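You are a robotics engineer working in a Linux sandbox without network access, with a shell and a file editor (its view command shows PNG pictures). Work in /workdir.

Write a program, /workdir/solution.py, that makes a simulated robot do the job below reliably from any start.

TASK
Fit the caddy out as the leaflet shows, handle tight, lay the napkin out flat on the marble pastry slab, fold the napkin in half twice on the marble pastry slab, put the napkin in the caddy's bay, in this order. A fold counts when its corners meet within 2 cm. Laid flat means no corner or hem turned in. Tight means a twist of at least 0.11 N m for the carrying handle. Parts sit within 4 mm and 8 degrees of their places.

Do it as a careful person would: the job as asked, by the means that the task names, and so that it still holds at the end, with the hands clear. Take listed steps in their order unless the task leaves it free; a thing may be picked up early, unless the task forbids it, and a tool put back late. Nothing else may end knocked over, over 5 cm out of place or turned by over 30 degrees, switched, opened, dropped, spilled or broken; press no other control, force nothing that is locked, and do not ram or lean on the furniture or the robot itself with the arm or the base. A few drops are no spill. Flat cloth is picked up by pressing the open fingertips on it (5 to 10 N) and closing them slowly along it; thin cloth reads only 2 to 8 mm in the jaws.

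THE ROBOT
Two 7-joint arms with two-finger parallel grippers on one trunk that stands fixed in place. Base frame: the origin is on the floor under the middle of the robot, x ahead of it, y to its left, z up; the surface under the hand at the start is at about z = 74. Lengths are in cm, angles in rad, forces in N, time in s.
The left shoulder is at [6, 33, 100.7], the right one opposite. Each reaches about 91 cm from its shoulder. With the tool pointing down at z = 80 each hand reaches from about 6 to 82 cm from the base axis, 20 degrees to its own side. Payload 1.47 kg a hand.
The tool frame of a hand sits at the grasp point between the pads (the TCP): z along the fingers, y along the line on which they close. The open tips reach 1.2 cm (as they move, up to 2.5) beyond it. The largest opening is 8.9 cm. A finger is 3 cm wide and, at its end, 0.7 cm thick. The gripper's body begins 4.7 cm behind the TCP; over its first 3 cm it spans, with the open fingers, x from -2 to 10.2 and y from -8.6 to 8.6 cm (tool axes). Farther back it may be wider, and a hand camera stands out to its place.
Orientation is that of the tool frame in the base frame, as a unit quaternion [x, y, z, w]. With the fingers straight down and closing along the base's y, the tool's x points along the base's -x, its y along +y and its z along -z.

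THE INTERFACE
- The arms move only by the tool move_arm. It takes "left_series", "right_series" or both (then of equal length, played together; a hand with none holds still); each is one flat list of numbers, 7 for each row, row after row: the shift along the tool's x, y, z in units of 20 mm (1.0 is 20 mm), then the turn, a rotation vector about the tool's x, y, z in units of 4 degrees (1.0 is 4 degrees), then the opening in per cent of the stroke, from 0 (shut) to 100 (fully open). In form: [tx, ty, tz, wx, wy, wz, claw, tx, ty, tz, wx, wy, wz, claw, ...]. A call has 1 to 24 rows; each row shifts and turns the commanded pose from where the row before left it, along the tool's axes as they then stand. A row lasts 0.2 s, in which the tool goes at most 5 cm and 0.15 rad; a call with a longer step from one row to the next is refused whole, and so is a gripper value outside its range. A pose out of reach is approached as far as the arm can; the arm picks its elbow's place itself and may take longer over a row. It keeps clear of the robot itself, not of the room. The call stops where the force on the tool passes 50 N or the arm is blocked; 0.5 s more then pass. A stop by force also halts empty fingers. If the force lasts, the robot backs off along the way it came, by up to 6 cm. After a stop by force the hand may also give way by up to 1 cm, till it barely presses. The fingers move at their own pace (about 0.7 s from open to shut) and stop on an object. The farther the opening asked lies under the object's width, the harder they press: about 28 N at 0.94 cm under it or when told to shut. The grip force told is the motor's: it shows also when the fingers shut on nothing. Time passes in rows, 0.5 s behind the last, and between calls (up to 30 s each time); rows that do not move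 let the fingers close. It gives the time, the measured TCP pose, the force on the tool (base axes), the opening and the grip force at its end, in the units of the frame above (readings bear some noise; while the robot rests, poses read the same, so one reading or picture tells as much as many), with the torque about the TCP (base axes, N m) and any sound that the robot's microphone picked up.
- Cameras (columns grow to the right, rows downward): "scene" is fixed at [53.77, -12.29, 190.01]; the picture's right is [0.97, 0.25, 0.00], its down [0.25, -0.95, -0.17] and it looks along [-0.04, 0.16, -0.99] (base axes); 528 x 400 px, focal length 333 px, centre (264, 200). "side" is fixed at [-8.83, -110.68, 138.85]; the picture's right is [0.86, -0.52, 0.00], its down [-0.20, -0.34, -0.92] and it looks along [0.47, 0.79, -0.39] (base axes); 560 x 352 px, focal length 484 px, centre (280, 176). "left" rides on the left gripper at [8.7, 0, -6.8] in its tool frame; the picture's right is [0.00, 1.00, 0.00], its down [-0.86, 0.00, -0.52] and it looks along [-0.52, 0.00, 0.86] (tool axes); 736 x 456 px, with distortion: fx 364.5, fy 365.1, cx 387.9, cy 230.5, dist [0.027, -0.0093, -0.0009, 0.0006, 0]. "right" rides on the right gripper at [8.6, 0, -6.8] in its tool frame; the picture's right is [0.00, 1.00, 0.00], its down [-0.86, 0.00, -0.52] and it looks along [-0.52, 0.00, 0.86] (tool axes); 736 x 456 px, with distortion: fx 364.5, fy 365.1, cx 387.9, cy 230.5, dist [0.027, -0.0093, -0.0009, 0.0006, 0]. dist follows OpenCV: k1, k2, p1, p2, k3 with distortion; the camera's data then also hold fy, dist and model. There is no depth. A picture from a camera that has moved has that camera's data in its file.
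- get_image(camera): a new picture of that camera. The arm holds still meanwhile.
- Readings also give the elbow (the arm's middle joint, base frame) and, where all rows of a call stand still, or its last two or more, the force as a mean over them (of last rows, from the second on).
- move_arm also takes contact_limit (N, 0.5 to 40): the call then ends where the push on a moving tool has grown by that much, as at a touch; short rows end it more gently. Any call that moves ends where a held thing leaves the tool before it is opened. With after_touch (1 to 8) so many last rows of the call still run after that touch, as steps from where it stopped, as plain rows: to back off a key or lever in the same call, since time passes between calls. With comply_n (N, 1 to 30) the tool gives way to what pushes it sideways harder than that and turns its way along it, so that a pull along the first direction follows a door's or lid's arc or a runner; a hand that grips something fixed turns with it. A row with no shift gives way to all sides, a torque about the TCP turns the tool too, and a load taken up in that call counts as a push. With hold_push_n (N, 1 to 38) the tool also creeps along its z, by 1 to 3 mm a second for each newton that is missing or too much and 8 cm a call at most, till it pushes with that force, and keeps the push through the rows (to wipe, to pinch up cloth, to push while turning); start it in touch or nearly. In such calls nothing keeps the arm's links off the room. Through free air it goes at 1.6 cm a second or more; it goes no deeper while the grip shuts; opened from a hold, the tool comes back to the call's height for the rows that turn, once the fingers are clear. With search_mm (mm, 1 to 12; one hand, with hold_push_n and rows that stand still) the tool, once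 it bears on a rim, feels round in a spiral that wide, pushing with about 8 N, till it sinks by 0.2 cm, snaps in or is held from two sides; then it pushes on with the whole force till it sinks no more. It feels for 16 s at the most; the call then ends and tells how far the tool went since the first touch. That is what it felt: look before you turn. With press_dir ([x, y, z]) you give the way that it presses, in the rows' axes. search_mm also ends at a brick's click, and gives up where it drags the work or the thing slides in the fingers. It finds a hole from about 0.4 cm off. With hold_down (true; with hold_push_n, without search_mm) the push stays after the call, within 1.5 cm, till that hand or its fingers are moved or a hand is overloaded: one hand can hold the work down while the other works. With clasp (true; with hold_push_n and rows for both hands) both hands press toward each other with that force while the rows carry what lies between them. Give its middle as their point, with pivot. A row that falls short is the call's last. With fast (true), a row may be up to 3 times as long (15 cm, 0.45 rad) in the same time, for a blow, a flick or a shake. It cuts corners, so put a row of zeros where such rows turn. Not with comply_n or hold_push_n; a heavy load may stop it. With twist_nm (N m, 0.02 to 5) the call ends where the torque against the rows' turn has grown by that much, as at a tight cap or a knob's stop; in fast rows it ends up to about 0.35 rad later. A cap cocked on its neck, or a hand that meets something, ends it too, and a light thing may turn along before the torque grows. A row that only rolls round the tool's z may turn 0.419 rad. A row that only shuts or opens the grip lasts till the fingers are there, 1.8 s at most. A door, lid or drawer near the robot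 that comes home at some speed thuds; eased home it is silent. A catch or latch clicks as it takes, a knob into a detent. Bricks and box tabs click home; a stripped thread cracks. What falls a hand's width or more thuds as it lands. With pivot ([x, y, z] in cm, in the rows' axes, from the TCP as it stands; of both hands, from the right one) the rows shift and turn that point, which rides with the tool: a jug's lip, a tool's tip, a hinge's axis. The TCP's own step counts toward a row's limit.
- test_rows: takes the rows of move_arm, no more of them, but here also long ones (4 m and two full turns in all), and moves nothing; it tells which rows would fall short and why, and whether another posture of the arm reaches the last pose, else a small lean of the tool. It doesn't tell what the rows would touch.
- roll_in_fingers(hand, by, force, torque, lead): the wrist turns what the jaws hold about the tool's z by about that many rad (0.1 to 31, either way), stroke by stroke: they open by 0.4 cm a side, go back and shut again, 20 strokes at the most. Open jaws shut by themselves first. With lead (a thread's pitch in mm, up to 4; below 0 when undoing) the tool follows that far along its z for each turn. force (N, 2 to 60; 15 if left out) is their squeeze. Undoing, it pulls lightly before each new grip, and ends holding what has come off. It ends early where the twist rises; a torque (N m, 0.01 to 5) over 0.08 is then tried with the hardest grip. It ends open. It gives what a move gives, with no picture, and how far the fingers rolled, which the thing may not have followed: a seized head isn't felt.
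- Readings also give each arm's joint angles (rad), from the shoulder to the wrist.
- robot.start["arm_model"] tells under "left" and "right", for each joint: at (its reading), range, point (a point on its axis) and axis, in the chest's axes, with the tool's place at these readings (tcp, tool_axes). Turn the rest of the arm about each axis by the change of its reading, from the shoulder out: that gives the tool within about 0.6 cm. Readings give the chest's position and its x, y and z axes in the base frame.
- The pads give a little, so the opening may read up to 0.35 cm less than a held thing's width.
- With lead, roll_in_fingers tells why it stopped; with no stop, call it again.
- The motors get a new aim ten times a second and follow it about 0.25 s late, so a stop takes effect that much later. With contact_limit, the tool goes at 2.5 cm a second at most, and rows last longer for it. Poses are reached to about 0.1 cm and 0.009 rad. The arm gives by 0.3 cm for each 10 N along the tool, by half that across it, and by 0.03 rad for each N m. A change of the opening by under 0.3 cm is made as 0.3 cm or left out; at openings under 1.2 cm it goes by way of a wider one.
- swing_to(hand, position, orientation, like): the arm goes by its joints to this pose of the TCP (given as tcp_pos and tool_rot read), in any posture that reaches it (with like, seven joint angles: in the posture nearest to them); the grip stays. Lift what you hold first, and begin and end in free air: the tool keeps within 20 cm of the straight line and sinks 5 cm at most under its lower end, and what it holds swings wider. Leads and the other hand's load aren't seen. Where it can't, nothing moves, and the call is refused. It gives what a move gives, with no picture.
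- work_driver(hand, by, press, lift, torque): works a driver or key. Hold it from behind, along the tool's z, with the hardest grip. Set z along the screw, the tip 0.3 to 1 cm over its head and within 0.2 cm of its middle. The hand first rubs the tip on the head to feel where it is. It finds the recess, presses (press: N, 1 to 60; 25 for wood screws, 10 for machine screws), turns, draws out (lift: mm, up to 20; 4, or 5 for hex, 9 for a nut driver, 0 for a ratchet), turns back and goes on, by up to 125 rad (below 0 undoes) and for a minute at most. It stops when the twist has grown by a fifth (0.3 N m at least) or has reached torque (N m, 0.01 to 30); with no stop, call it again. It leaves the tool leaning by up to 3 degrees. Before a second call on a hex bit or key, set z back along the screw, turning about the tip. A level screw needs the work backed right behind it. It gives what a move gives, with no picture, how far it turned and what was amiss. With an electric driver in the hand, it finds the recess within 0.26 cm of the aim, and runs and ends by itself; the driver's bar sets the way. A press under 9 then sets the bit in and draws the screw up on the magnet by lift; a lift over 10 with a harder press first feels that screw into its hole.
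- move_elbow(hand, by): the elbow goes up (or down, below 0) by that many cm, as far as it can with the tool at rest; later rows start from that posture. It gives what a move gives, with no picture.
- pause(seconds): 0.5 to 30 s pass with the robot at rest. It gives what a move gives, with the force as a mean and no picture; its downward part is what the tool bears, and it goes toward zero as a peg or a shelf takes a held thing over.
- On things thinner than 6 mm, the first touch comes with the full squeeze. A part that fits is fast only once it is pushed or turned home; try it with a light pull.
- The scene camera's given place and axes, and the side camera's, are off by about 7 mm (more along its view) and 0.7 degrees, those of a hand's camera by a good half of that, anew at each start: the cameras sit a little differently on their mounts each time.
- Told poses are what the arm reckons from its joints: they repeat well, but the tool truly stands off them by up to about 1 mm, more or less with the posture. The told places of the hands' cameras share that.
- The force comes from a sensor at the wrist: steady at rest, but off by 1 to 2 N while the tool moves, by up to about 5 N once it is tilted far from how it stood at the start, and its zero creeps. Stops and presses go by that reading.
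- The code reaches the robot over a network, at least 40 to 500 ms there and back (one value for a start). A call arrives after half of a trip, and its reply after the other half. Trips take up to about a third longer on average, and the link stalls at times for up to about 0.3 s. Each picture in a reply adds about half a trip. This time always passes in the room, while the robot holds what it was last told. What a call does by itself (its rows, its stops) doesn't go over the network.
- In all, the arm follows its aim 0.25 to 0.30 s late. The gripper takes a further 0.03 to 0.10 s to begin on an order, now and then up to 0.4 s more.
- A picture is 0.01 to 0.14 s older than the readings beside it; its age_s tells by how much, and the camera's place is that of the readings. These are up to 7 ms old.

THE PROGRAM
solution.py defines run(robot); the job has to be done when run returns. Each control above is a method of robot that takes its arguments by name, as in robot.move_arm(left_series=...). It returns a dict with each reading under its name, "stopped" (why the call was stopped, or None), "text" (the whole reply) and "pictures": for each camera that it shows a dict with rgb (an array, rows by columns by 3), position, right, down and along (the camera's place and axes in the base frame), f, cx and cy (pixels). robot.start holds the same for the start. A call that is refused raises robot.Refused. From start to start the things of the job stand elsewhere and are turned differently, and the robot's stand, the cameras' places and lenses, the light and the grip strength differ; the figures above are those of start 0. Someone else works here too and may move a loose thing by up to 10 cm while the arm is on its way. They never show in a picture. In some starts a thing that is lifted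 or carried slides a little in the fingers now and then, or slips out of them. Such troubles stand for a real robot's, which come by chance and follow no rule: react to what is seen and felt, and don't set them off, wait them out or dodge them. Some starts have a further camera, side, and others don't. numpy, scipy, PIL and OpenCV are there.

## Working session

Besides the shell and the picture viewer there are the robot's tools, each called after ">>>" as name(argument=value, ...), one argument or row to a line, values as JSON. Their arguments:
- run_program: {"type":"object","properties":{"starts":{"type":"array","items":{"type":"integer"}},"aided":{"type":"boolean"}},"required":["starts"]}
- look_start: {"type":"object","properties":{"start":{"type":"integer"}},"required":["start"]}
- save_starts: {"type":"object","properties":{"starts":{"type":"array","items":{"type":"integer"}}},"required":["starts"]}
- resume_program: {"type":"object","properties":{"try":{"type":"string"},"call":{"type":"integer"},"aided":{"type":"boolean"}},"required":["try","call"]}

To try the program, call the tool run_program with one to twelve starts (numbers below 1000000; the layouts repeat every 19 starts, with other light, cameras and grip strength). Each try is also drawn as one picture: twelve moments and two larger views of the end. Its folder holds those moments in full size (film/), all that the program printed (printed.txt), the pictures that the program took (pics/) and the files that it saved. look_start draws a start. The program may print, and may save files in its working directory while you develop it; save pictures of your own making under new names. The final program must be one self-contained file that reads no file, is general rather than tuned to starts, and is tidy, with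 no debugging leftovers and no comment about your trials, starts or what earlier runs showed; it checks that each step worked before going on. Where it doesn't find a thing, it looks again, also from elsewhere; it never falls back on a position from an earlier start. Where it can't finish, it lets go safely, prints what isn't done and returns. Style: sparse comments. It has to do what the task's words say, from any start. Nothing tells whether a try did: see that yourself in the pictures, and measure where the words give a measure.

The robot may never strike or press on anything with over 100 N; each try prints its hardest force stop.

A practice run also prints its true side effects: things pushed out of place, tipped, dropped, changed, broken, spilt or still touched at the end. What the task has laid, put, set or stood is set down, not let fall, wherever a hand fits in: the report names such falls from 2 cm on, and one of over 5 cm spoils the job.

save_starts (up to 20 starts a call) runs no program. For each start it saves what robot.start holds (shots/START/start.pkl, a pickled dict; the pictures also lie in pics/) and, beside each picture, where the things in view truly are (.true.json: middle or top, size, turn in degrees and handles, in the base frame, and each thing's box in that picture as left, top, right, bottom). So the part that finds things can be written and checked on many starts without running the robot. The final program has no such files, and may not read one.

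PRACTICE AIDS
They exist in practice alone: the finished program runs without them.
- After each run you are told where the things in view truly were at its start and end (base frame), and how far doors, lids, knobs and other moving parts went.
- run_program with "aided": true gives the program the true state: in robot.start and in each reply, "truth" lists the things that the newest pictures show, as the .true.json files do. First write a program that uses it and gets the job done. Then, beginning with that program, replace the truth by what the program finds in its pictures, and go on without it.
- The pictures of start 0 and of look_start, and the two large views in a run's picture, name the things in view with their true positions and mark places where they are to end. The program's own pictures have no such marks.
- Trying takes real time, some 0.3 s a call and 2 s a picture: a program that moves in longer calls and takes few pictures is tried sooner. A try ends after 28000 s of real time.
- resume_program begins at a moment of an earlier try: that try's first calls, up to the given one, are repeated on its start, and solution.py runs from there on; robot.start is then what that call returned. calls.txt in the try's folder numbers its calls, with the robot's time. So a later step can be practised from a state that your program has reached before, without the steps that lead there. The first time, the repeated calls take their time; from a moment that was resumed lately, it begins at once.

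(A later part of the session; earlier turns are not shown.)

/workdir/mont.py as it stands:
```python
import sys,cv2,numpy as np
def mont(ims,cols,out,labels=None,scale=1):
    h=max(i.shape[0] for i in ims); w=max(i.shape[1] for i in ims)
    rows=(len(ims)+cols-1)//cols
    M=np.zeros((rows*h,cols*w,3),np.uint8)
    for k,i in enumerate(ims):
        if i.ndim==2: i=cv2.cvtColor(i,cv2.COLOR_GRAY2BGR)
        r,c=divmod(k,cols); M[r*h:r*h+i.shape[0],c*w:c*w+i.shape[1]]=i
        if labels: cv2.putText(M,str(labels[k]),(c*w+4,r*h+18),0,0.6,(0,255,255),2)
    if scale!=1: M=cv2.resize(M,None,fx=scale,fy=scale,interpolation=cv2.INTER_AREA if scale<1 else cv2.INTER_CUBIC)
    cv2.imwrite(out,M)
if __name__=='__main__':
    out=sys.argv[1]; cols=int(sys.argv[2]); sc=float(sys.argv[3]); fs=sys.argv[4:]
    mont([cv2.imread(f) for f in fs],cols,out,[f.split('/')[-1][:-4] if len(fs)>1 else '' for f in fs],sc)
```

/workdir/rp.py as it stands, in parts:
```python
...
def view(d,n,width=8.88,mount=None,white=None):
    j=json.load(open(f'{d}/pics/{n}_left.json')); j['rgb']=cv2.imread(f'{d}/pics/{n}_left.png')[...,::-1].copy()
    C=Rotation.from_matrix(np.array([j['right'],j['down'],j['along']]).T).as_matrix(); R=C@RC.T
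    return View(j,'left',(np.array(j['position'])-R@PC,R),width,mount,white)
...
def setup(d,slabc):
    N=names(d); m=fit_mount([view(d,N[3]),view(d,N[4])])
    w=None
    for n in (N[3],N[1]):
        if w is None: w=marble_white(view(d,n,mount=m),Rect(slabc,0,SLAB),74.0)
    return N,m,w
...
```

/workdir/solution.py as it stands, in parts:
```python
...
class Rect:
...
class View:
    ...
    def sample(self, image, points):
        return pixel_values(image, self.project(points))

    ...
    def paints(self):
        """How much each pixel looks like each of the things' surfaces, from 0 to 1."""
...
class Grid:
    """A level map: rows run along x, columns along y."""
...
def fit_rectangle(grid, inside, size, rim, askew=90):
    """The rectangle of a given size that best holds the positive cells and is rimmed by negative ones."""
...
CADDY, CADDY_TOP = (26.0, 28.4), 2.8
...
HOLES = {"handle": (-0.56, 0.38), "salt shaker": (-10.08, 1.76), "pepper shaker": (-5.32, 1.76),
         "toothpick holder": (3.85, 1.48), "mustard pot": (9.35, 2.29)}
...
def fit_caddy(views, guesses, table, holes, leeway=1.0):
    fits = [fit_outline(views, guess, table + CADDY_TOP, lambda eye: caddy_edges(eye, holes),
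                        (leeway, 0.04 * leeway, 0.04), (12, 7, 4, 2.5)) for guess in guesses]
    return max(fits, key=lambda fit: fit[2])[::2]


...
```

```bash
cd /workdir; cat > an1036.py <<'E'
from rp import *
from mont import mont
d='runs/069_start1036'
N,m,w=setup(d,(49.5,-29.5)); print(N,w)
ims=[cv2.imread(d+'/pics/007_scene.png')]; 
for n in N: ims.append(cv2.imread(f'{d}/pics/{n}_left.png'))
ims=[cv2.resize(i,(736,456)) for i in ims]
mont(ims,3,'a1036.png',['scene']+N,0.7)
E
python an1036.py; cat runs/069_start1036/calls.txt | cut -c1-120 | tail -30; grep -n "def fit_caddy" -B25 -A30 solution.py; grep -n "find_caddy" solution.py
```

```text
['000', '004', '010', '018', '021', '039', '043', '046', '050', '054', '057'] [232.33 223.02 208.4 ]
18 25.5 s get_image
19 30.7 s move_arm
20 33.3 s move_arm
21 34.5 s pause
22 34.7 s get_image
23 36.1 s move_arm
24 37.3 s pause
25 37.6 s get_image
26 39.4 s move_arm
27 41.5 s move_arm
28 42.7 s pause
29 46.0 s move_arm
30 50.5 s move_arm
31 51.7 s pause
32 52.0 s get_image
33 54.3 s move_arm
34 55.6 s pause
35 55.8 s get_image
36 58.2 s move_arm
37 59.4 s pause
38 59.7 s get_image
39 61.8 s move_arm
40 63.1 s pause
41 63.3 s get_image
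42 66.5 s move_arm
43 67.8 s pause
44 68.0 s get_image
45 70.2 s move_arm
46 71.4 s pause
47 71.6 s get_image
819-    return slab, views
820-
821-
822-# ---------------------------------------------------------------- seeing the caddy and its parts
823-
824-CADDY, CADDY_TOP = (26.0, 28.4), 2.8
825-BAY, BAY_CENTRE, BAY_DEPTH = (24.4, 21.0), (0, -2.85), 1.2
826-HOLE_ROW = 11.3
827-HOLES = {"handle": (-0.56, 0.38), "salt shaker": (-10.08, 1.76), "pepper shaker": (-5.32, 1.76),
828-         "toothpick holder": (3.85, 1.48), "mustard pot": (9.35, 2.29)}
829-
830-
831-def caddy_edges(eye, holes):
832-    """The rims of these holes and the caddy's outline, as seen from a place in its own frame."""
833-    corners = at(Rect((0, 0), 0, CADDY).corners(), 0)
834-    sides = [(a, b) for a, b in zip(corners, np.roll(corners, -1, 0))]
835-    points, ways = lines(*[(a - drop, b - drop) for a, b in sides
836-                           for drop in [1.8 * UP * (across(b - a) @ (eye - a)[:2] < 0)]], pitch=1.5)
837-    for x, radius in (HOLES[name] for name in holes):
838-        angles = np.linspace(0, 2 * np.pi, int(12 + 12 * radius), False)
839-        out = at(np.stack([np.cos(angles), np.sin(angles)], 1), 0)
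840-        points, ways = np.concatenate([points, (x, HOLE_ROW, 0) + radius * out]), np.concatenate([ways, np.cross(UP, out)])
841-    return points, ways
842-
843-
844:def fit_caddy(views, guesses, table, holes, leeway=1.0):
845-    fits = [fit_outline(views, guess, table + CADDY_TOP, lambda eye: caddy_edges(eye, holes),
846-                        (leeway, 0.04 * leeway, 0.04), (12, 7, 4, 2.5)) for guess in guesses]
847-    return max(fits, key=lambda fit: fit[2])[::2]
848-
849-
850-def find_caddy(views, table, holes, known=None):
851-    """The caddy's outline; its holes tell which way round it stands."""
852-    grid = Grid((52, 10), (42, 62), 0.5, table + CADDY_TOP - 0.4)
853-    votes = sum(view.sample((2 * view.paints["walnut"] - 1) * view.clear, grid.points) for view in views)
854-    rect, score = fit_rectangle(grid, votes / np.maximum(sum(view.sample(view.clear, grid.points) for view in views), 1),
855-                                CADDY, 1.5)
856-    angles = rect.angle + np.pi / 2 * np.arange(4)
857-    if known:
858-        angles = angles[abs(wrap(angles - known.angle)) < 0.9]
859-    caddy, share = fit_caddy(views, [Rect(rect.centre, angle, CADDY) for angle in angles] + [known] * bool(known), table, holes)
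860-    return caddy if share > (0.5 if score > 0.4 else 0.78) else None
861-
862-
863-def paint_map(views, paint, points, blur):
864-    """How much these points show a paint, and whether two pictures have them in sight."""
865-    seen = sum(view.sample(view.clear, points) for view in views)
866-    marks = sum(view.sample(cv2.blur(view.paints[paint] * view.clear, (blur, blur)), points) for view in views)
867-    return marks / np.maximum(seen, 2), seen > 1.5
868-
869-
870-def peaks(marks, apart, count):
871-    tops = np.where(marks == ndimage.maximum_filter(marks, int(apart)), marks, -1)
872-    return np.unravel_index(np.argsort(-tops.ravel())[:count], marks.shape)
873-
874-
850:def find_caddy(views, table, holes, known=None):
1096:        self.find_caddy([view for view in views if view.hand])
1151:    def find_caddy(self, views=()):
1156:            caddy = find_caddy(views, self.rig.table, self.free_holes(), self.caddy)
1472:                self.find_caddy()
1500:        self.find_caddy()
2549:                self.fitter.find_caddy()
```

View /workdir/a1036.png

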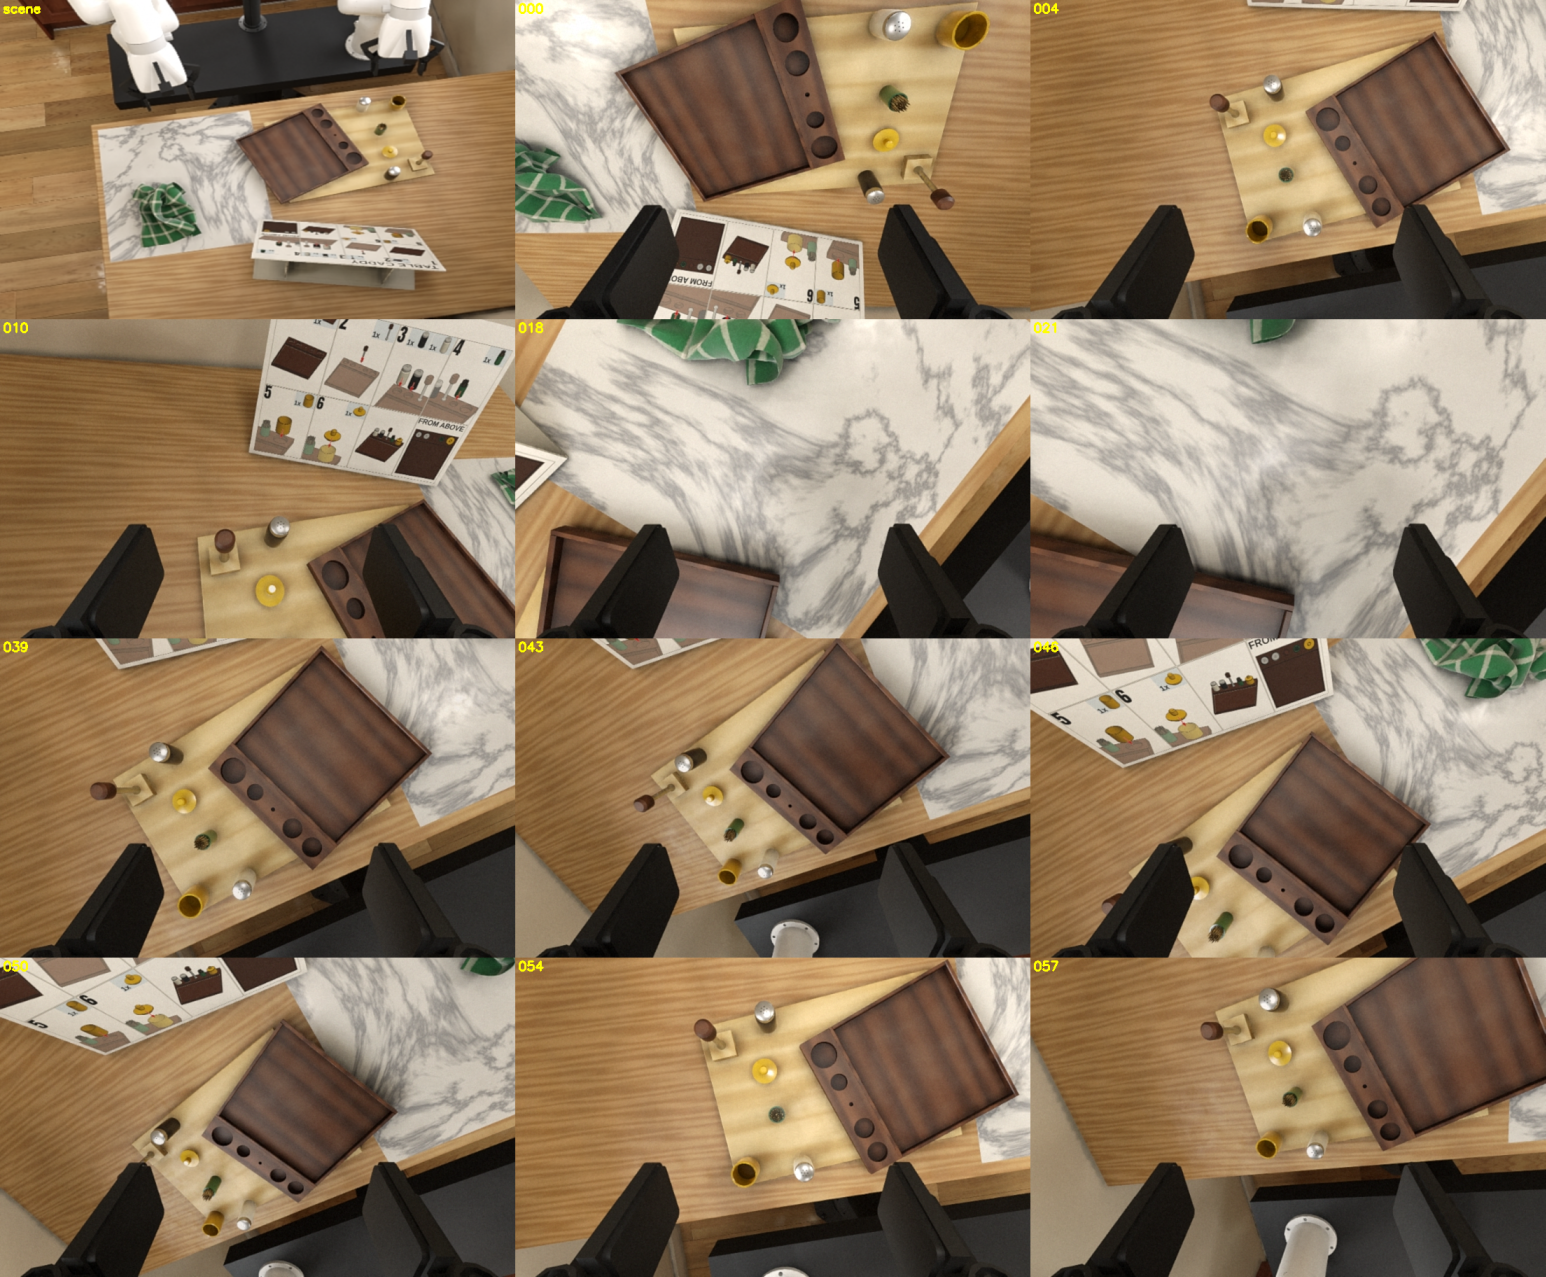

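```bash
cd /workdir; cat > an1036b.py <<'E'
from rp import *
from mont import mont
d='runs/069_start1036'
N,m,w=setup(d,(49.5,-29.5)); print(N,w,m)
ims=[]
for pair in (('004','010'),('039','043'),('046','050'),('054','057')):
    views=[view(d,n,mount=m,white=w) for n in pair]
    table=74.0
    grid = Grid((52, 10), (42, 62), 0.5, table + CADDY_TOP - 0.4)
    votes = sum(v.sample((2 * v.paints["walnut"] - 1) * v.clear, grid.points) for v in views)
    rect, score = fit_rectangle(grid, votes / np.maximum(sum(v.sample(v.clear, grid.points) for v in views), 1), CADDY, 1.5)
    angles = rect.angle + np.pi / 2 * np.arange(4)
    caddy, share = fit_caddy(views, [Rect(rect.centre, a, CADDY) for a in angles], table, list(HOLES))
    print(pair, rect.centre, np.degrees(rect.angle), score, caddy.centre, np.degrees(caddy.angle), share)
    ims.append(cv2.cvtColor((views[0].paints['walnut']*255).astype(np.uint8),cv2.COLOR_GRAY2BGR))
mont(ims,2,'a1036.png',['a','b','c','d'],0.7)
E
python an1036b.py; grep -n "walnut" solution.py; sed -n 1085,1110p solution.py; grep -n "def survey" -A60 solution.py; grep -n "def fit_mount" -A50 solution.py
```

```text
['000', '004', '010', '018', '021', '039', '043', '046', '050', '054', '057'] [232.33 223.02 208.4 ] [0.3  0.46 0.41 0.   0.   0.  ]
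('004', '010') [44.5  5. ] 20.0 0.7785251140594482 [44.78  5.02] 19.6320860396157 0.9747567583315286
('039', '043') [44.5  5. ] 20.0 0.8155597448348999 [44.79  5.06] 19.631452270156775 0.9725310670457485
('046', '050') [45.  5.] 20.0 0.74867844581604 [44.85  5.06] 19.58372487440958 0.9224045615474011
('054', '057') [44.5  5. ] 20.0 0.8407300710678101 [44.74  5.01] 19.662871436307768 0.9808348742685754
215:        walnut = ramp(red + 0.6 * blue, 0.09, 0.16) * ramp(light, -0.45, -0.7)
218:                "black": ramp(light, -0.85, -1.25) * (1 - walnut * ramp(blue, -0.35, -0.25)),
221:                "walnut": walnut, "dark": ramp(light, -0.6, -1.0)}
853:    votes = sum(view.sample((2 * view.paints["walnut"] - 1) * view.clear, grid.points) for view in views)
1054:                     (7.7, 0.5, None), (7.701, 0.9, None), (8.15, 1.285, "walnut"), (10.13, 1.285, "walnut"), (10.6, 0.9, "walnut"),
1055:                     (10.601, 0, None)], [], (9.4, "walnut"), (0.2, 7.7, "silver")),
    return min(100 * width / STROKE, 100)


class Fitter:
    """Puts the parts into the caddy with one hand, in the leaflet's order."""

    def __init__(self, rig, room, slab, views):
        self.rig, self.room, self.slab, self.hand = rig, room, slab, "left"
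        self.top, self.caddy = rig.table + CADDY_TOP, None
        self.places, self.hints, self.seated = {}, {}, set()
        self.load, self.tight, self.span, self.bumps = None, False, 0.0, 0
        self.find_caddy([view for view in views if view.hand])

    def free_holes(self):
        return [name for name in HOLES if name not in self.seated]

    def seat(self, name):
        if name == "lid":
            return Place(self.seat("mustard pot").along(SHAPES["mustard pot"].height - DEPTHS[name]))
        return Place(at(self.caddy.world((HOLES[name][0], HOLE_ROW)), self.top - DEPTHS[name]))

    def in_seat(self, name, place):
        offset = place.foot - self.seat(name).foot
        return norm(offset[:2]) < 0.4 and abs(offset[2]) < (0.7 if name == "handle" else 0.3) and place.tilt < 0.1

    def note_caddy(self, caddy):
783:def survey(rig, room):
784-    """Finds the slab, the leaflet and the table's height, and calibrates the cameras on the way."""
785-    for shift in ((0, 0), (10, 0), (0, 12), (0, -12)):
786-        spots = {hand: rig.shoulder[hand][:2] * (1, 0.75) + (43, 0) + shift for hand in HANDS}
787-        rig.move([{hand: rig.above(hand, 34, 100) for hand in HANDS},
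788-                  {hand: rig.over(hand, spots[hand], 52, (-10, 0)) for hand in HANDS}])
789-        views = [rig.look(camera) for camera in ("left", "right", "scene")]
790-        slab, bare = find_slab(views, rig.table)
791-        if slab:
792-            break
793-    else:
794-        raise Failed("the marble slab was not found")
795-    rig.move([{hand: rig.over(hand, spots[hand] * (1, 0.6) + (27, 10), 44, (-36, spots[hand][1] / 2)) for hand in HANDS}])
796-    views += [rig.look(hand) for hand in HANDS]
797-    rig.move([{hand: rig.parked(hand) for hand in HANDS}])
798-    for hand in HANDS:
799-        calibrate(rig, hand, bare)
800-        if hand == "right":
801-            rig.go(hand, (at(bare, rig.table + 5), tool(rig.outward(hand, bare))))
802-            if rig.go(hand, (at(bare, rig.table - 1), None), step=0.4, contact_limit=2):
803-                rig.call("pause", seconds=0.5)
804-                rig.table = rig.pose(hand)[0][2] - tip_length(rig.width(hand)) + 0.03 * rig.force(hand)[2]
805-        rig.go(hand, rig.above(hand, 16), rig.parked(hand))
806-    for view in views:
807-        view.correct(np.zeros(6) if rig.mount.get(view.hand) is None else rig.mount[view.hand])
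808-    slab = refine_slab([view for view in views if view.hand], slab, rig.table)
809-    for view in views:
810-        white = marble_white(view, slab, rig.table)
811-        view.white = rig.white.setdefault(view.hand or "scene", np.array([215.0, 205, 190]) if white is None else white)
812-    room.brink = Rect(slab.world((0, -SLAB[1] / 2 - RIM)), slab.angle - np.pi / 2)
813-    leaflet = find_leaflet(views, slab, rig.table)
814-    if leaflet is None:
815-        raise Failed("the leaflet was not found")
816-    for level in range(1, 5):
817-        room.add(f"leaflet {level}", Rect(leaflet.centre, leaflet.angle, (LEAFLET[0] * (1.25 - level / 4), LEAFLET[1])),
818-                 rig.table + LEAFLET_HEIGHT * level / 4, 0.3)
819-    return slab, views
820-
821-
822-# ---------------------------------------------------------------- seeing the caddy and its parts
823-
824-CADDY, CADDY_TOP = (26.0, 28.4), 2.8
825-BAY, BAY_CENTRE, BAY_DEPTH = (24.4, 21.0), (0, -2.85), 1.2
826-HOLE_ROW = 11.3
827-HOLES = {"handle": (-0.56, 0.38), "salt shaker": (-10.08, 1.76), "pepper shaker": (-5.32, 1.76),
828-         "toothpick holder": (3.85, 1.48), "mustard pot": (9.35, 2.29)}
829-
830-
831-def caddy_edges(eye, holes):
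832-    """The rims of these holes and the caddy's outline, as seen from a place in its own frame."""
833-    corners = at(Rect((0, 0), 0, CADDY).corners(), 0)
834-    sides = [(a, b) for a, b in zip(corners, np.roll(corners, -1, 0))]
835-    points, ways = lines(*[(a - drop, b - drop) for a, b in sides
836-                           for drop in [1.8 * UP * (across(b - a) @ (eye - a)[:2] < 0)]], pitch=1.5)
837-    for x, radius in (HOLES[name] for name in holes):
838-        angles = np.linspace(0, 2 * np.pi, int(12 + 12 * radius), False)
839-        out = at(np.stack([np.cos(angles), np.sin(angles)], 1), 0)
840-        points, ways = np.concatenate([points, (x, HOLE_ROW, 0) + radius * out]), np.concatenate([ways, np.cross(UP, out)])
841-    return points, ways
842-
843-
573:def fit_mount(views):
574-    """A hand camera's offset on its mount, from where its pictures show the open fingers."""
575-    view, grey = views[-1], np.mean([view.rgb for view in views], (0, 3)).astype(np.float32)
576-    points = np.concatenate([np.linspace(a, b, count) for a, b, count in FINGER_EDGES])
577-    ways = np.concatenate([[np.subtract(b, a)] * count for a, b, count in FINGER_EDGES])
578-    points, ways = np.concatenate([points, points * (1, -1, 1)]), np.concatenate([ways, ways * (-1, 1, -1)])
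579-
580-    def outline(mount):
581-        view.correct(mount)
582-        first, second = (view.project(view.pose[0] + p @ view.pose[1].T) for p in (points, points + 0.01 * ways))
583-        return first, unit(second - first)[:, ::-1] * (-1, 1)
584-
585-    soft = cv2.GaussianBlur(np.log(grey + 8), (0, 0), 2.5)
586-    shifts = lattice(*[np.arange(-60, 61, 3)] * 2)[:, None]
587-    found = []
588-    for depth in np.arange(-1.9, 2.0, 0.2):
589-        pixels, out = outline(np.array([0, 0, depth, 0, 0, 0]))
590-        step = pixel_values(soft, pixels + shifts + 4 * out) - pixel_values(soft, pixels + shifts - 4 * out)
591-        score = np.tanh(step).mean(1)
592-        found.append((score.max(), depth, pixels + shifts[score.argmax()], out))
593-    _, depth, pixels, out = max(found, key=lambda item: item[0])
594-    x = np.array([0.1, 0.1, depth / MOUNT_SPREAD[2], 0, 0, 0, 0])
595-    for reach in (8, 4, 3):
596-        steps = np.arange(-reach, reach + 0.1, 0.25)
597-        profile = pixel_values(grey, pixels[:, None] + steps[:, None] * out[:, None])
598-        slope = ndimage.gaussian_filter1d(profile, 3, axis=1, order=1, mode="nearest")
599-        weight = np.maximum(slope - 0.5 * slope.max(1, keepdims=True), 0) + 1e-9
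600-        edges = pixels + (weight @ steps / weight.sum(1))[:, None] * out
601-        usable = (pixels[:, 1] < grey.shape[0] - reach - 3) & (slope.max(1) > 0.7)
602-
603-        def misfit(x):
604-            gaps = ((outline(x[:6] * MOUNT_SPREAD)[0] - edges) * out).sum(1) + 0.2 * x[6]
605-            return np.concatenate([gaps[usable], 0.3 * x])
606-
607-        fit = least_squares(misfit, x, loss="soft_l1", f_scale=0.3)
608-        x = fit.x
609-        pixels, out = outline(x[:6] * MOUNT_SPREAD)
610-    return x[:6] * MOUNT_SPREAD if usable.mean() > 0.7 and np.median(abs(fit.fun)) < 0.4 else None
611-
612-
613-
614-
615-# ---------------------------------------------------------------- room for the hands
616-
617-# The hand behind its fingers as spheres (x, y, z, radius) in the tool's axes.
618-BODY = np.array([(0, 0, -6.7, 2.0), (0, 3.3, -6.7, 2.0), (0, -3.3, -6.7, 2.0), (0, 6.5, -6.8, 2.2),
619-                 (0, -6.5, -6.8, 2.2), (4.2, 0, -7.0, 2.3), (8.0, 1.6, -7.1, 2.5), (8.0, -1.6, -7.1, 2.5),
620-                 (6, 0, -12, 3.0), (0, 0, -12, 4.4), (0, 0, -18, 5.2), (0, 0, -25, 5.5)])
621-FOREARM, UPPER_ARM, LINKS = 35.1, 29.8, np.linspace(0, 1, 5)
622-ARM_RADII = np.concatenate([BODY[:, 3], np.full(len(LINKS), 6.0)])
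623-WRIST_RANGE = 2.85
```

View /workdir/a1036.png

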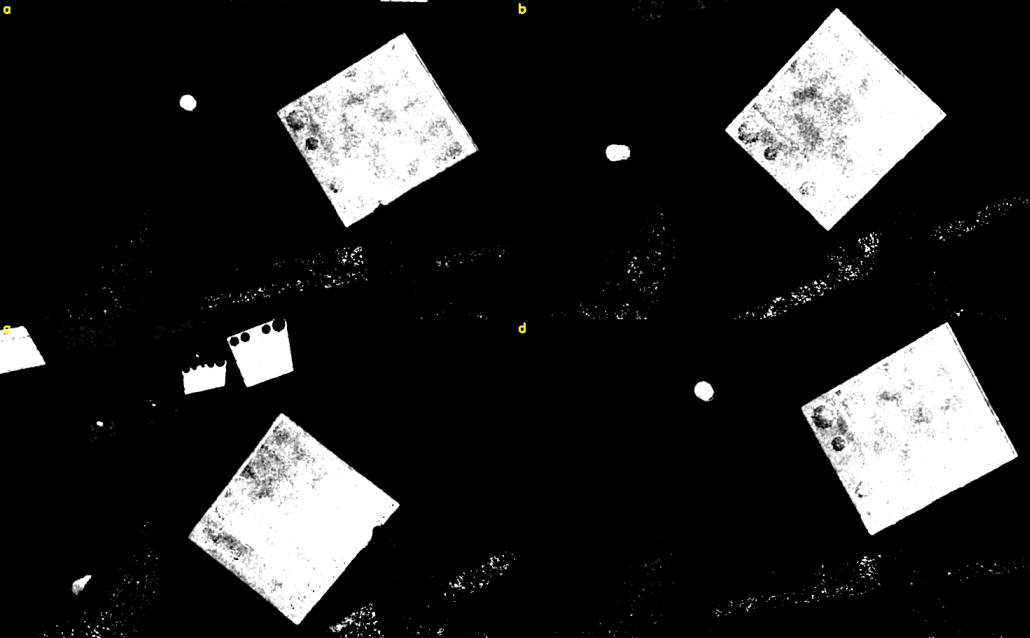

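```bash
cd /workdir; ls runs/069_start1036 runs/069_start1036/film; sed -n 20,34p runs/069_start1036/calls.txt; for s in 1035 1034 1033; do sed -n 26,31p runs/069_start$s/calls.txt; echo; done; grep -n "def marble_white" -A16 solution.py; grep -n "def find_slab" -A42 solution.py; grep -n "def calibrate" -A22 solution.py; grep -n "\.table = \|table *=" solution.py; cat mkparts.py
```

```text
runs/069_start1036:
calls.txt
film
film.png
pics
printed.txt
solution.py

runs/069_start1036/film:
00_0s.png
01_6s.png
02_9s.png
03_14s.png
04_21s.png
05_31s.png
06_41s.png
07_50s.png
08_56s.png
09_62s.png
10_68s.png
11_72s.png
20 33.3 s move_arm
21 34.5 s pause
22 34.7 s get_image
23 36.1 s move_arm
24 37.3 s pause
25 37.6 s get_image
26 39.4 s move_arm
27 41.5 s move_arm
28 42.7 s pause
29 46.0 s move_arm
30 50.5 s move_arm
31 51.7 s pause
32 52.0 s get_image
33 54.3 s move_arm
34 55.6 s pause


26 40.8 s move_arm
27 44.0 s move_arm
28 45.2 s pause
29 48.3 s move_arm
30 51.8 s move_arm
31 53.1 s pause

524:def marble_white(view, slab, z):
525-    points = at(slab.world(lattice(*[np.arange(-20, 21)] * 2)), z)
526-    rgb = view.sample(view.soft, points)[view.sees(points)]
527-    rgb = rgb[rgb[:, 1] < 1.05 * rgb[:, 0]]
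528-    return np.median(rgb[rgb[:, 1] >= np.percentile(rgb[:, 1], 60)], 0) if len(rgb) > 50 else None
529-
530-
531-def find_leaflet(views, slab, z):
532-    """The tent card: a white face that leans away from the robot."""
533-    depth, half = LEAFLET[0] / 2, LEAFLET[1] / 2
534-
535-    def on_face(spots):
536-        return np.array([(depth * (up - 1), side, LEAFLET_HEIGHT * up) for side, up in spots])
537-
538-    inside = on_face(lattice(np.linspace(1 - half, half - 1, 7), (0.04, 0.25, 0.5, 0.75, 0.96)))
539-    outside = np.concatenate([on_face(lattice((-half - 1.5, half + 1.5), np.linspace(0.04, 0.9, 6))),
540-                              lattice([-depth - 1.5], np.linspace(1 - half, half - 1, 10), [0])])
498:def find_slab(views, z):
499-    """The slab, and the place on it that is farthest from anything else."""
500-    grid = Grid((55, 0), (50, 80), 0.5, z)
501-    votes, weight = np.zeros(grid.shape, np.float32), np.zeros(grid.shape, np.float32)
502-    cloth = np.zeros(grid.shape, bool)
503-    for view in views:
504-        rgb = view.sample(cv2.GaussianBlur(view.rgb, (0, 0), 0.4 + 0.8 * bool(view.hand)), grid.points) + 4.0
505-        seen, warmth = view.sees(grid.points), np.log(rgb[..., 0] / rgb[..., 2])
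506-        bright = seen & (rgb[..., 1] > 0.55 * np.percentile(rgb[..., 1][seen], 90))
507-        pale = warmth < np.percentile(warmth[bright], 10) + 0.3
508-        known = seen & (greenness(rgb) < 0.1)
509-        votes += known * np.where(pale & bright, 1, np.where(pale, -0.2, -1))
510-        weight += known
511-        cloth |= seen & ~known
512-    slab, score = fit_rectangle(grid, votes / np.maximum(weight, 1), SLAB, 1.5, 40)
513-    bare = np.minimum(ndimage.distance_transform_edt(~ndimage.binary_opening(cloth)) * grid.step,
514-                      slab.margin(grid.xy)) - 0.1 * (grid.xy[..., 0] - slab.centre[0])
515-    return slab if score > 0.5 else None, grid.place(np.unravel_index(np.argmax(bare), grid.shape))
516-
517-
518-def refine_slab(views, slab, z):
519-    corners = at(Rect((0, 0), 0, SLAB).corners(), 0)
520-    edges = lines(*zip(corners, np.roll(corners, 1, 0)))
521-    return fit_outline(views, find_slab(views, z)[0] or slab, z, lambda eye: edges, (1.0, 0.03, 0.05), (8, 5, 3))[0]
522-
523-
524-def marble_white(view, slab, z):
525-    points = at(slab.world(lattice(*[np.arange(-20, 21)] * 2)), z)
526-    rgb = view.sample(view.soft, points)[view.sees(points)]
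527-    rgb = rgb[rgb[:, 1] < 1.05 * rgb[:, 0]]
528-    return np.median(rgb[rgb[:, 1] >= np.percentile(rgb[:, 1], 60)], 0) if len(rgb) > 50 else None
529-
530-
531-def find_leaflet(views, slab, z):
532-    """The tent card: a white face that leans away from the robot."""
533-    depth, half = LEAFLET[0] / 2, LEAFLET[1] / 2
534-
535-    def on_face(spots):
536-        return np.array([(depth * (up - 1), side, LEAFLET_HEIGHT * up) for side, up in spots])
537-
538-    inside = on_face(lattice(np.linspace(1 - half, half - 1, 7), (0.04, 0.25, 0.5, 0.75, 0.96)))
539-    outside = np.concatenate([on_face(lattice((-half - 1.5, half + 1.5), np.linspace(0.04, 0.9, 6))),
540-                              lattice([-depth - 1.5], np.linspace(1 - half, half - 1, 10), [0])])
770:def calibrate(rig, hand, spot):
771-    """Finds how a camera sits on its mount, with bare marble behind the fingers."""
772-    for heading in rig.outward(hand, spot) + np.array([0.0, 0.5]):
773-        views = []
774-        for height in (21, 14):
775-            position = at(spot + 0.25 * height * ray(heading), rig.table + height)
776-            rig.go(hand, (*rig.in_reach(hand, position, tool(heading, 0.4)), 100))
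777-            views.append(rig.look(hand))
778-        rig.mount[hand] = fit_mount(views)
779-        if rig.mount[hand] is not None:
780-            return
781-
782-
783-def survey(rig, room):
784-    """Finds the slab, the leaflet and the table's height, and calibrates the cameras on the way."""
785-    for shift in ((0, 0), (10, 0), (0, 12), (0, -12)):
786-        spots = {hand: rig.shoulder[hand][:2] * (1, 0.75) + (43, 0) + shift for hand in HANDS}
787-        rig.move([{hand: rig.above(hand, 34, 100) for hand in HANDS},
788-                  {hand: rig.over(hand, spots[hand], 52, (-10, 0)) for hand in HANDS}])
789-        views = [rig.look(camera) for camera in ("left", "right", "scene")]
790-        slab, bare = find_slab(views, rig.table)
791-        if slab:
792-            break
804:                rig.table = rig.pose(hand)[0][2] - tip_length(rig.width(hand)) + 0.03 * rig.force(hand)[2]
1949:        self.table = Rect(slab.centre + (4, 4), slab.angle, slab.size + 8)
import sys
s=open('sol_B.py').read()
def rep(a,b):
    global s
    assert s.count(a)==1,a
    s=s.replace(a,b)
rep("(fitter.fit_out, Napkin(rig, room, slab, fitter).do, fitter.fit_out)","(fitter.fit_out,)")
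rep('rig.report("the job is done")','rig.report("parts done (parts-only trial)")')
rep('''    def call(self, name, **arguments):
''','''    def call(self, name, **arguments):
        if self.time > %s:
            raise Failed("trial time is up")
'''%sys.argv[1])
rep("    for hand in HANDS:\n        with suppress(*TROUBLES):\n            room.park(hand)\n","")
rep("            rim = max(DEPTHS","            dbg(rig, 'peck', name, shift[:2], height, slid, rig.force(hand))\n            rim = max(DEPTHS")
rep("        if caught := min(","        dbg(rig, 'caught', pushes)\n        if caught := min(")
rep("        self.bumps += 1\n","        self.bumps += 1\n        dbg(rig, 'take', name, place.foot, place.axis, place.edges, position, axes[:, 2], axes[:, 1], self.span)\n")
rep("        if place.edges < 0.3:\n","        dbg(rig, 'held', name, view.pose[1].T @ (place.foot - expected.foot), place.edges)\n        if place.edges < 0.3:\n")
rep("            again, self.tight = ","            dbg(rig, 'roll', rolled, stopped or '')\n            again, self.tight = ")
rep("        return place.shown and self.in_seat(name, place)\n","        dbg(self.rig, 'sits', name, place.foot - self.seat(name).foot, place.tilt, place.edges, place.score)\n        return place.shown and self.in_seat(name, place)\n")
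rep("        if place.edges > 0.5 and place.score > 0.45:\n","        dbg(self.rig, 'studied', name, place.foot, place.axis, place.edges, place.score)\n        if place.edges > 0.5 and place.score > 0.45:\n")
s+='''

def dbg(rig, *items):
    with open("log.txt", "a") as f:
        print("%.0f" % rig.time, *[x if isinstance(x, str) else np.round(x, 2).tolist() for x in items], file=f)
'''
open('solution.py','w').write(s)sed: can't read runs/069_start1035/calls.txt: No such file or directory
sed: can't read runs/069_start1034/calls.txt: No such file or directory
```

```bash
cd /workdir; for s in runs/069_start*; do echo $s $(sed -n 26,28p $s/calls.txt | awk '{print $2,$4}'); done;  for s in runs/067_start* runs/068_start*; do echo $s $(sed -n 26,28p $s/calls.txt | awk '{print $2,$4}'); done; python - <<'E'
import cv2
from mont import mont
d='runs/069_start1036'
ims=[cv2.resize(cv2.imread(d+'/'+f),(736,456)) for f in ('film/06_41s.png','pics/026_right.png','pics/030_right.png')]
mont(ims,2,'a1036.png',['41s','026','030'],1.0)
E
grep -n "    def go" -B2 -A25 solution.py; grep -n "    def move" -A45 solution.py | head -120; grep -n "def force" -A8 solution.py; grep -n "self.table\b.*=\|table" solution.py | head -12; grep -n "contact_limit" solution.py
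```

```text
runs/069_start1025 35.9 move_arm 38.7 move_arm 39.9 pause
runs/069_start1026 35.3 move_arm 38.4 move_arm 39.5 pause
runs/069_start1027 36.4 move_arm 39.3 move_arm 40.5 pause
runs/069_start1028 32.9 move_arm 35.6 move_arm 36.7 pause
runs/069_start1029 41.3 move_arm 44.4 move_arm 45.6 pause
runs/069_start1030 37.7 move_arm 40.7 move_arm 41.8 pause
runs/069_start1031 47.3 move_arm 50.6 move_arm 52.0 pause
runs/069_start1032 37.2 move_arm 40.3 move_arm 41.4 pause
runs/069_start1033 40.8 move_arm 44.0 move_arm 45.2 pause
runs/069_start1036 39.4 move_arm 41.5 move_arm 42.7 pause
runs/069_start1044 36.1 get_image 37.7 move_arm 40.6 move_arm
runs/069_start94 39.0 get_image 40.8 move_arm 43.8 move_arm
runs/067_start1013 43.5 move_arm 46.6 move_arm 48.0 pause
runs/067_start1014 36.6 move_arm 39.5 move_arm 40.7 pause
runs/067_start1015 36.4 move_arm 39.3 move_arm 40.4 pause
runs/067_start1016 38.2 move_arm 41.2 move_arm 42.4 pause
runs/067_start1017 38.0 move_arm 41.0 move_arm 42.2 pause
runs/067_start1018 39.3 move_arm 42.4 move_arm 43.6 pause
runs/067_start1019 44.4 move_arm 47.8 move_arm 49.2 pause
runs/067_start1020 35.7 move_arm 38.6 move_arm 39.7 pause
runs/067_start1021 42.7 get_image 44.8 move_arm 48.0 move_arm
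runs/067_start1022 42.5 move_arm 45.7 move_arm 47.1 pause
runs/067_start1023 34.2 move_arm 37.0 move_arm 38.0 pause
runs/067_start1024 45.9 move_arm 49.1 move_arm 50.4 pause
runs/068_start1013 42.4 move_arm 45.6 move_arm 47.0 pause
runs/068_start1014 37.4 move_arm 40.5 move_arm 41.7 pause
runs/068_start1015 35.0 move_arm 37.9 move_arm 39.0 pause
runs/068_start1019 46.6 move_arm 49.9 move_arm 51.4 pause
runs/068_start1023 34.2 move_arm 37.1 move_arm 38.1 pause
runs/068_start1024 45.2 move_arm 48.3 move_arm 49.6 pause
runs/068_start22 38.3 move_arm 41.3 move_arm 42.6 pause
runs/068_start44 41.9 get_image 44.5 move_arm 47.6 move_arm
runs/068_start85 34.6 move_arm 37.4 move_arm 38.5 pause
runs/068_start89 34.8 move_arm 37.6 move_arm 38.7 pause
runs/068_start93 41.4 move_arm 44.4 move_arm 45.7 pause
runs/068_start94 38.3 get_image 40.8 move_arm 43.8 move_arm
429-        return touched
430-
431:    def go(self, hand, *stops, step=4.5, **options):
432-        return self.move([{hand: stop} for stop in stops], step, **options)
433-
434-    def above(self, hand, height, grip=None):
435-        """The hand's pose, raised if it is lower than this over the table."""
436-        position, axes = self.pose(hand)
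437-        return *self.in_reach(hand, at(position, max(position[2], self.table + height)), axes), grip
438-
439-    def over(self, hand, spot, height, offset=(0, 0)):
440-        """The pose for a picture of a spot on the table."""
441-        eye = at(np.add(spot[:2], offset), self.table + height)
442-        return self.in_reach(hand, *aimed(eye, at(spot, self.table), self.outward(hand, spot)))
443-
444-    def parked(self, hand):
445-        side = np.sign(self.shoulder[hand][1])
446-        return at(self.shoulder[hand][:2] + [34, 10 * side], self.table + 34), tool(0.3 * side, 0.25)
447-
448-
449-# ---------------------------------------------------------------- the table
450-
451-SLAB, RIM = (47.0, 45.0), 1.95
452-LEAFLET, LEAFLET_HEIGHT = (19.3, 42.0), 26.5
453-
454-
455-def greenness(rgb):
456-    logs = np.log(cv2.GaussianBlur(rgb.astype(np.float32), (0, 0), 0.8) + 6)
--
2036-        return self.eases[key]
2037-
2038:    def goals(self, hold):
2039-        """Frames at which a hold may end so that the napkin lies well, each with its merit."""
2040-        exact, drawn = hold.kind in ("hem", "slide"), hold.kind not in ("slide", "turn")
2041-        area, least, ample = (self.slab, 2.5, 3.0) if exact else (self.table, 0.0, 3.5)
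2042-        middle, back = hold.outline.mean(0), np.array([-hold.sense * drawn, 0])
2043-        rim = np.concatenate(np.linspace(hold.outline, np.roll(hold.outline, 1, 0), 4, False))
2044-        passed = np.concatenate([rim, rim + 2.5 * back])
2045-        places = self.slab.centre + lattice(*[np.arange(-14.5, 14.6, 1.0)] * 2)
2046-        for angle in self.slab.angle + np.radians(np.arange(0, 360, 90 if exact else 15)):
2047-            turned, spin = Rect((0, 0), angle), abs(wrap(angle - hold.frame.angle))
2048-            if spin > (0.8 if hold.kind == "slide" else 1.9):
2049-                continue
2050-            centres = places - turned.world(middle)
2051-            swept = at(centres[:, None] + turned.world(passed), self.rig.table)
2052-            room = np.min([area.margin(centres[:, None] + turned.world(hold.outline)).min(1) - least,
2053-                           self.table.margin(centres[:, None] + turned.world(hold.points * hold.stretch + (hold.hang + 5) * back)).min(1) - 3.5,
2054-                           self.room.distance(swept).min(1) - 0.1, -self.caddy.margin(swept).max(1) - 1.5], 0)
2055-            merit = (np.sqrt(np.clip(room, 0, ample)) - 0.2 * spin
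2056-                     - 0.1 * np.linalg.norm(places - self.rig.shoulder["left"][:2], axis=1))
2057-            merit[room < 0] = -np.inf
2058-            for _ in range(10 if exact else 4):
2059-                best = np.argmax(merit)
2060-                if merit[best] > -np.inf:
2061-                    goal = Rect(centres[best], angle)
2062-                    ease = max(min(self.ease(*goal.world(pair)) for pair in pairs) for pairs in hold.needs)
2063-                    yield 6 + merit[best] + max(ease, -5), goal
423:    def move(self, stations, step=4.5, **options):
424-        traces = self.trace(stations, step)
425-        touched = self.play({hand: self.rows(trace) for hand, trace in traces.items()}, **options)
426-        if not options and any(norm(self.pose(hand)[0] - trace[-1][0]) > 1.5 for hand, trace in traces.items()):
427-            self.shortfalls += 1
428-            raise Short("a pose is out of reach")
429-        return touched
430-
431-    def go(self, hand, *stops, step=4.5, **options):
432-        return self.move([{hand: stop} for stop in stops], step, **options)
433-
434-    def above(self, hand, height, grip=None):
435-        """The hand's pose, raised if it is lower than this over the table."""
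436-        position, axes = self.pose(hand)
437-        return *self.in_reach(hand, at(position, max(position[2], self.table + height)), axes), grip
438-
439-    def over(self, hand, spot, height, offset=(0, 0)):
440-        """The pose for a picture of a spot on the table."""
441-        eye = at(np.add(spot[:2], offset), self.table + height)
442-        return self.in_reach(hand, *aimed(eye, at(spot, self.table), self.outward(hand, spot)))
443-
444-    def parked(self, hand):
445-        side = np.sign(self.shoulder[hand][1])
446-        return at(self.shoulder[hand][:2] + [34, 10 * side], self.table + 34), tool(0.3 * side, 0.25)
447-
448-
449-# ---------------------------------------------------------------- the table
450-
451-SLAB, RIM = (47.0, 45.0), 1.95
452-LEAFLET, LEAFLET_HEIGHT = (19.3, 42.0), 26.5
453-
454-
455-def greenness(rgb):
456-    logs = np.log(cv2.GaussianBlur(rgb.astype(np.float32), (0, 0), 0.8) + 6)
457-    return logs[..., 1] - np.maximum(logs[..., 0], logs[..., 2])
458-
459-
460-def fit_rectangle(grid, inside, size, rim, askew=90):
461-    """The rectangle of a given size that best holds the positive cells and is rimmed by negative ones."""
462-    window = Grid((0, 0), np.ceil(norm(size) / 2 + rim), grid.step, 0)
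463-
464-    def best_at(angle):
465-        depth = Rect((0, 0), angle, size).margin(window.xy)
466-        inner, outer = depth > 0, (depth <= 0) & (depth > -rim)
467-        edge = inner & (depth < rim)
468-        kernel = inner / inner.sum() / 2 + edge / edge.sum() / 4 - outer / outer.sum() / 4
--
480:    def moved(shift):
481-        return Rect(rect.centre + shift[:2], rect.angle + shift[2], rect.size)
482-
483-    def curves(view, shift):
484-        points, ways = edges(at(moved(shift).local(view.origin), view.origin[2] - z))
485-        return (lambda shift: at(moved(shift).world(points), z + shift[3] + points[:, 2]),
486-                at(ways[:, :2] @ moved(shift).axes, ways[:, 2]))
487-
488-    shift, share = fit_edges(views, curves, (spread[0], *spread), reaches)
489-    return moved(shift), z + shift[3], share
490-
491-
492-def lines(*ends, pitch=1.0):
493-    """Points along straight lines, and their directions."""
494-    parts = [np.linspace(a, b, int(norm(np.subtract(b, a)) / pitch) + 3)[1:-1] for a, b in ends]
495-    return np.concatenate(parts), np.concatenate([np.gradient(part, axis=0) / pitch for part in parts])
496-
497-
498-def find_slab(views, z):
499-    """The slab, and the place on it that is farthest from anything else."""
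500-    grid = Grid((55, 0), (50, 80), 0.5, z)
501-    votes, weight = np.zeros(grid.shape, np.float32), np.zeros(grid.shape, np.float32)
502-    cloth = np.zeros(grid.shape, bool)
503-    for view in views:
504-        rgb = view.sample(cv2.GaussianBlur(view.rgb, (0, 0), 0.4 + 0.8 * bool(view.hand)), grid.points) + 4.0
505-        seen, warmth = view.sees(grid.points), np.log(rgb[..., 0] / rgb[..., 2])
506-        bright = seen & (rgb[..., 1] > 0.55 * np.percentile(rgb[..., 1][seen], 90))
507-        pale = warmth < np.percentile(warmth[bright], 10) + 0.3
508-        known = seen & (greenness(rgb) < 0.1)
509-        votes += known * np.where(pale & bright, 1, np.where(pale, -0.2, -1))
510-        weight += known
511-        cloth |= seen & ~known
512-    slab, score = fit_rectangle(grid, votes / np.maximum(weight, 1), SLAB, 1.5, 40)
513-    bare = np.minimum(ndimage.distance_transform_edt(~ndimage.binary_opening(cloth)) * grid.step,
514-                      slab.margin(grid.xy)) - 0.1 * (grid.xy[..., 0] - slab.centre[0])
515-    return slab if score > 0.5 else None, grid.place(np.unravel_index(np.argmax(bare), grid.shape))
516-
517-
518-def refine_slab(views, slab, z):
519-    corners = at(Rect((0, 0), 0, SLAB).corners(), 0)
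520-    edges = lines(*zip(corners, np.roll(corners, 1, 0)))
521-    return fit_outline(views, find_slab(views, z)[0] or slab, z, lambda eye: edges, (1.0, 0.03, 0.05), (8, 5, 3))[0]
522-
523-
524-def marble_white(view, slab, z):
525-    points = at(slab.world(lattice(*[np.arange(-20, 21)] * 2)), z)
--
955:        def moved(shift):
956-            axis = unit(place.axis + shift[3:] @ tilts)
957-            return middle + shift[:3] - axis * self.height / 2, axis
958-
959-        def curves(view, shift):
960-            foot, axis = moved(shift)
961-            frame = np.array([axis, *sideways(axis, view.origin - foot)])
962-            eye = frame @ (view.origin - foot)
963-            rings = {(z, r) for z, r in self.profile if z <= self.crisp} | set(self.rims)
964-            spots = [(z, r, a, 0, (z, r) in self.rims) for z, r in sorted(rings)
965-                     for a in np.linspace(-np.pi, np.pi, int(16 * r), False)]
966-            for (z0, r0), (z1, r1) in zip(self.profile, self.profile[1:]):
967-                if r0 == r1 and eye[1] > 0.3 * abs(eye[0]):
968-                    spots += [(z, r0, side * math.acos(min(r0 / eye[1], 1)), 1, 0)
969-                              for z in np.arange(z0 + 0.25, z1 - 0.2, 0.5) for side in (-1, 1)]
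970-            z, r, angle, straight, inner = np.array(spots).T
971-            local = np.stack([z, r * np.cos(angle), r * np.sin(angle)], 1)
972-            rays = local[:, None] + unit(eye - local)[:, None] * np.outer((1, -1), np.geomspace(0.1, 11, 30)).reshape(-1, 1)
973-            free = np.hypot(rays[..., 1], rays[..., 2]) > self.radius_at(rays[..., 0]) - 0.015
974-            shown = free[:, :30].all(1) & (free[:, 30:].all(1) | (inner > 0)) & (z > sunk)
975-            ways = np.stack([straight, (straight - 1) * np.sin(angle), (1 - straight) * np.cos(angle)], 1)
976-
977-            def points(shift):
978-                foot, axis = moved(shift)
979-                return foot + local[shown] @ np.array([axis, *sideways(axis, frame[1])])
980-
313:    def force(self, hand):
314-        return np.array(self.state.get(hand + "_mean force", self.state[hand + "_ft_force"]), float)
315-
316-    def outward(self, hand, point):
317-        return bearing(np.asarray(point)[:2] - self.shoulder[hand][:2])
318-
319-    def wrist(self, hand):
320-        """How far the camera's side is turned from pointing away from the shoulder."""
321-        position, axes = self.pose(hand)
1:"""Fits out the table caddy, then lays out, folds and stows the napkin."""
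297:        self.table, self.shortfalls = 74.0, 0
435:        """The hand's pose, raised if it is lower than this over the table."""
437:        return *self.in_reach(hand, at(position, max(position[2], self.table + height)), axes), grip
440:        """The pose for a picture of a spot on the table."""
441:        eye = at(np.add(spot[:2], offset), self.table + height)
442:        return self.in_reach(hand, *aimed(eye, at(spot, self.table), self.outward(hand, spot)))
446:        return at(self.shoulder[hand][:2] + [34, 10 * side], self.table + 34), tool(0.3 * side, 0.25)
449:# ---------------------------------------------------------------- the table
668:        beside, above = self.brink.local(arm)[..., 0], arm[..., 2] - max(self.rig.table, floor or 0)
701:        self.travel(hand, goal, SOLID_HAND, self.rig.table + 9, grip=grip)
725:        self.rebend(hand, at(position, rig.table + 44), axes)
802:            if rig.go(hand, (at(bare, rig.table - 1), None), step=0.4, contact_limit=2):
1290:        touched = rig.go(hand, (position, axes), step=0.6, contact_limit=4)
1372:            rig.go(hand, (position - 3.0 * UP, axes), step=0.2, contact_limit=3)
1417:        rig.go(hand, (position - 1.5 * UP, axes), step=0.2, contact_limit=3)
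1492:                rig.go(hand, (position - 1.5 * UP,), step=0.2, contact_limit=3)
2215:            rig.move([{hand: (position + 0.3 * UP, axes) for hand, (position, axes, _) in first.items()}], 1.0, contact_limit=4)
2230:        rig.go(hand, (position - (GAP + 0.8) * out,), step=0.2, contact_limit=3)
2298:                    rig.go(hand, (at(position, self.floor(position) + TIP + 3),), step=0.5, contact_limit=4)
2306:            taut = rig.move([widened(stations[0], WIDEST - hold.span)], 1.0, contact_limit=2.5)
```

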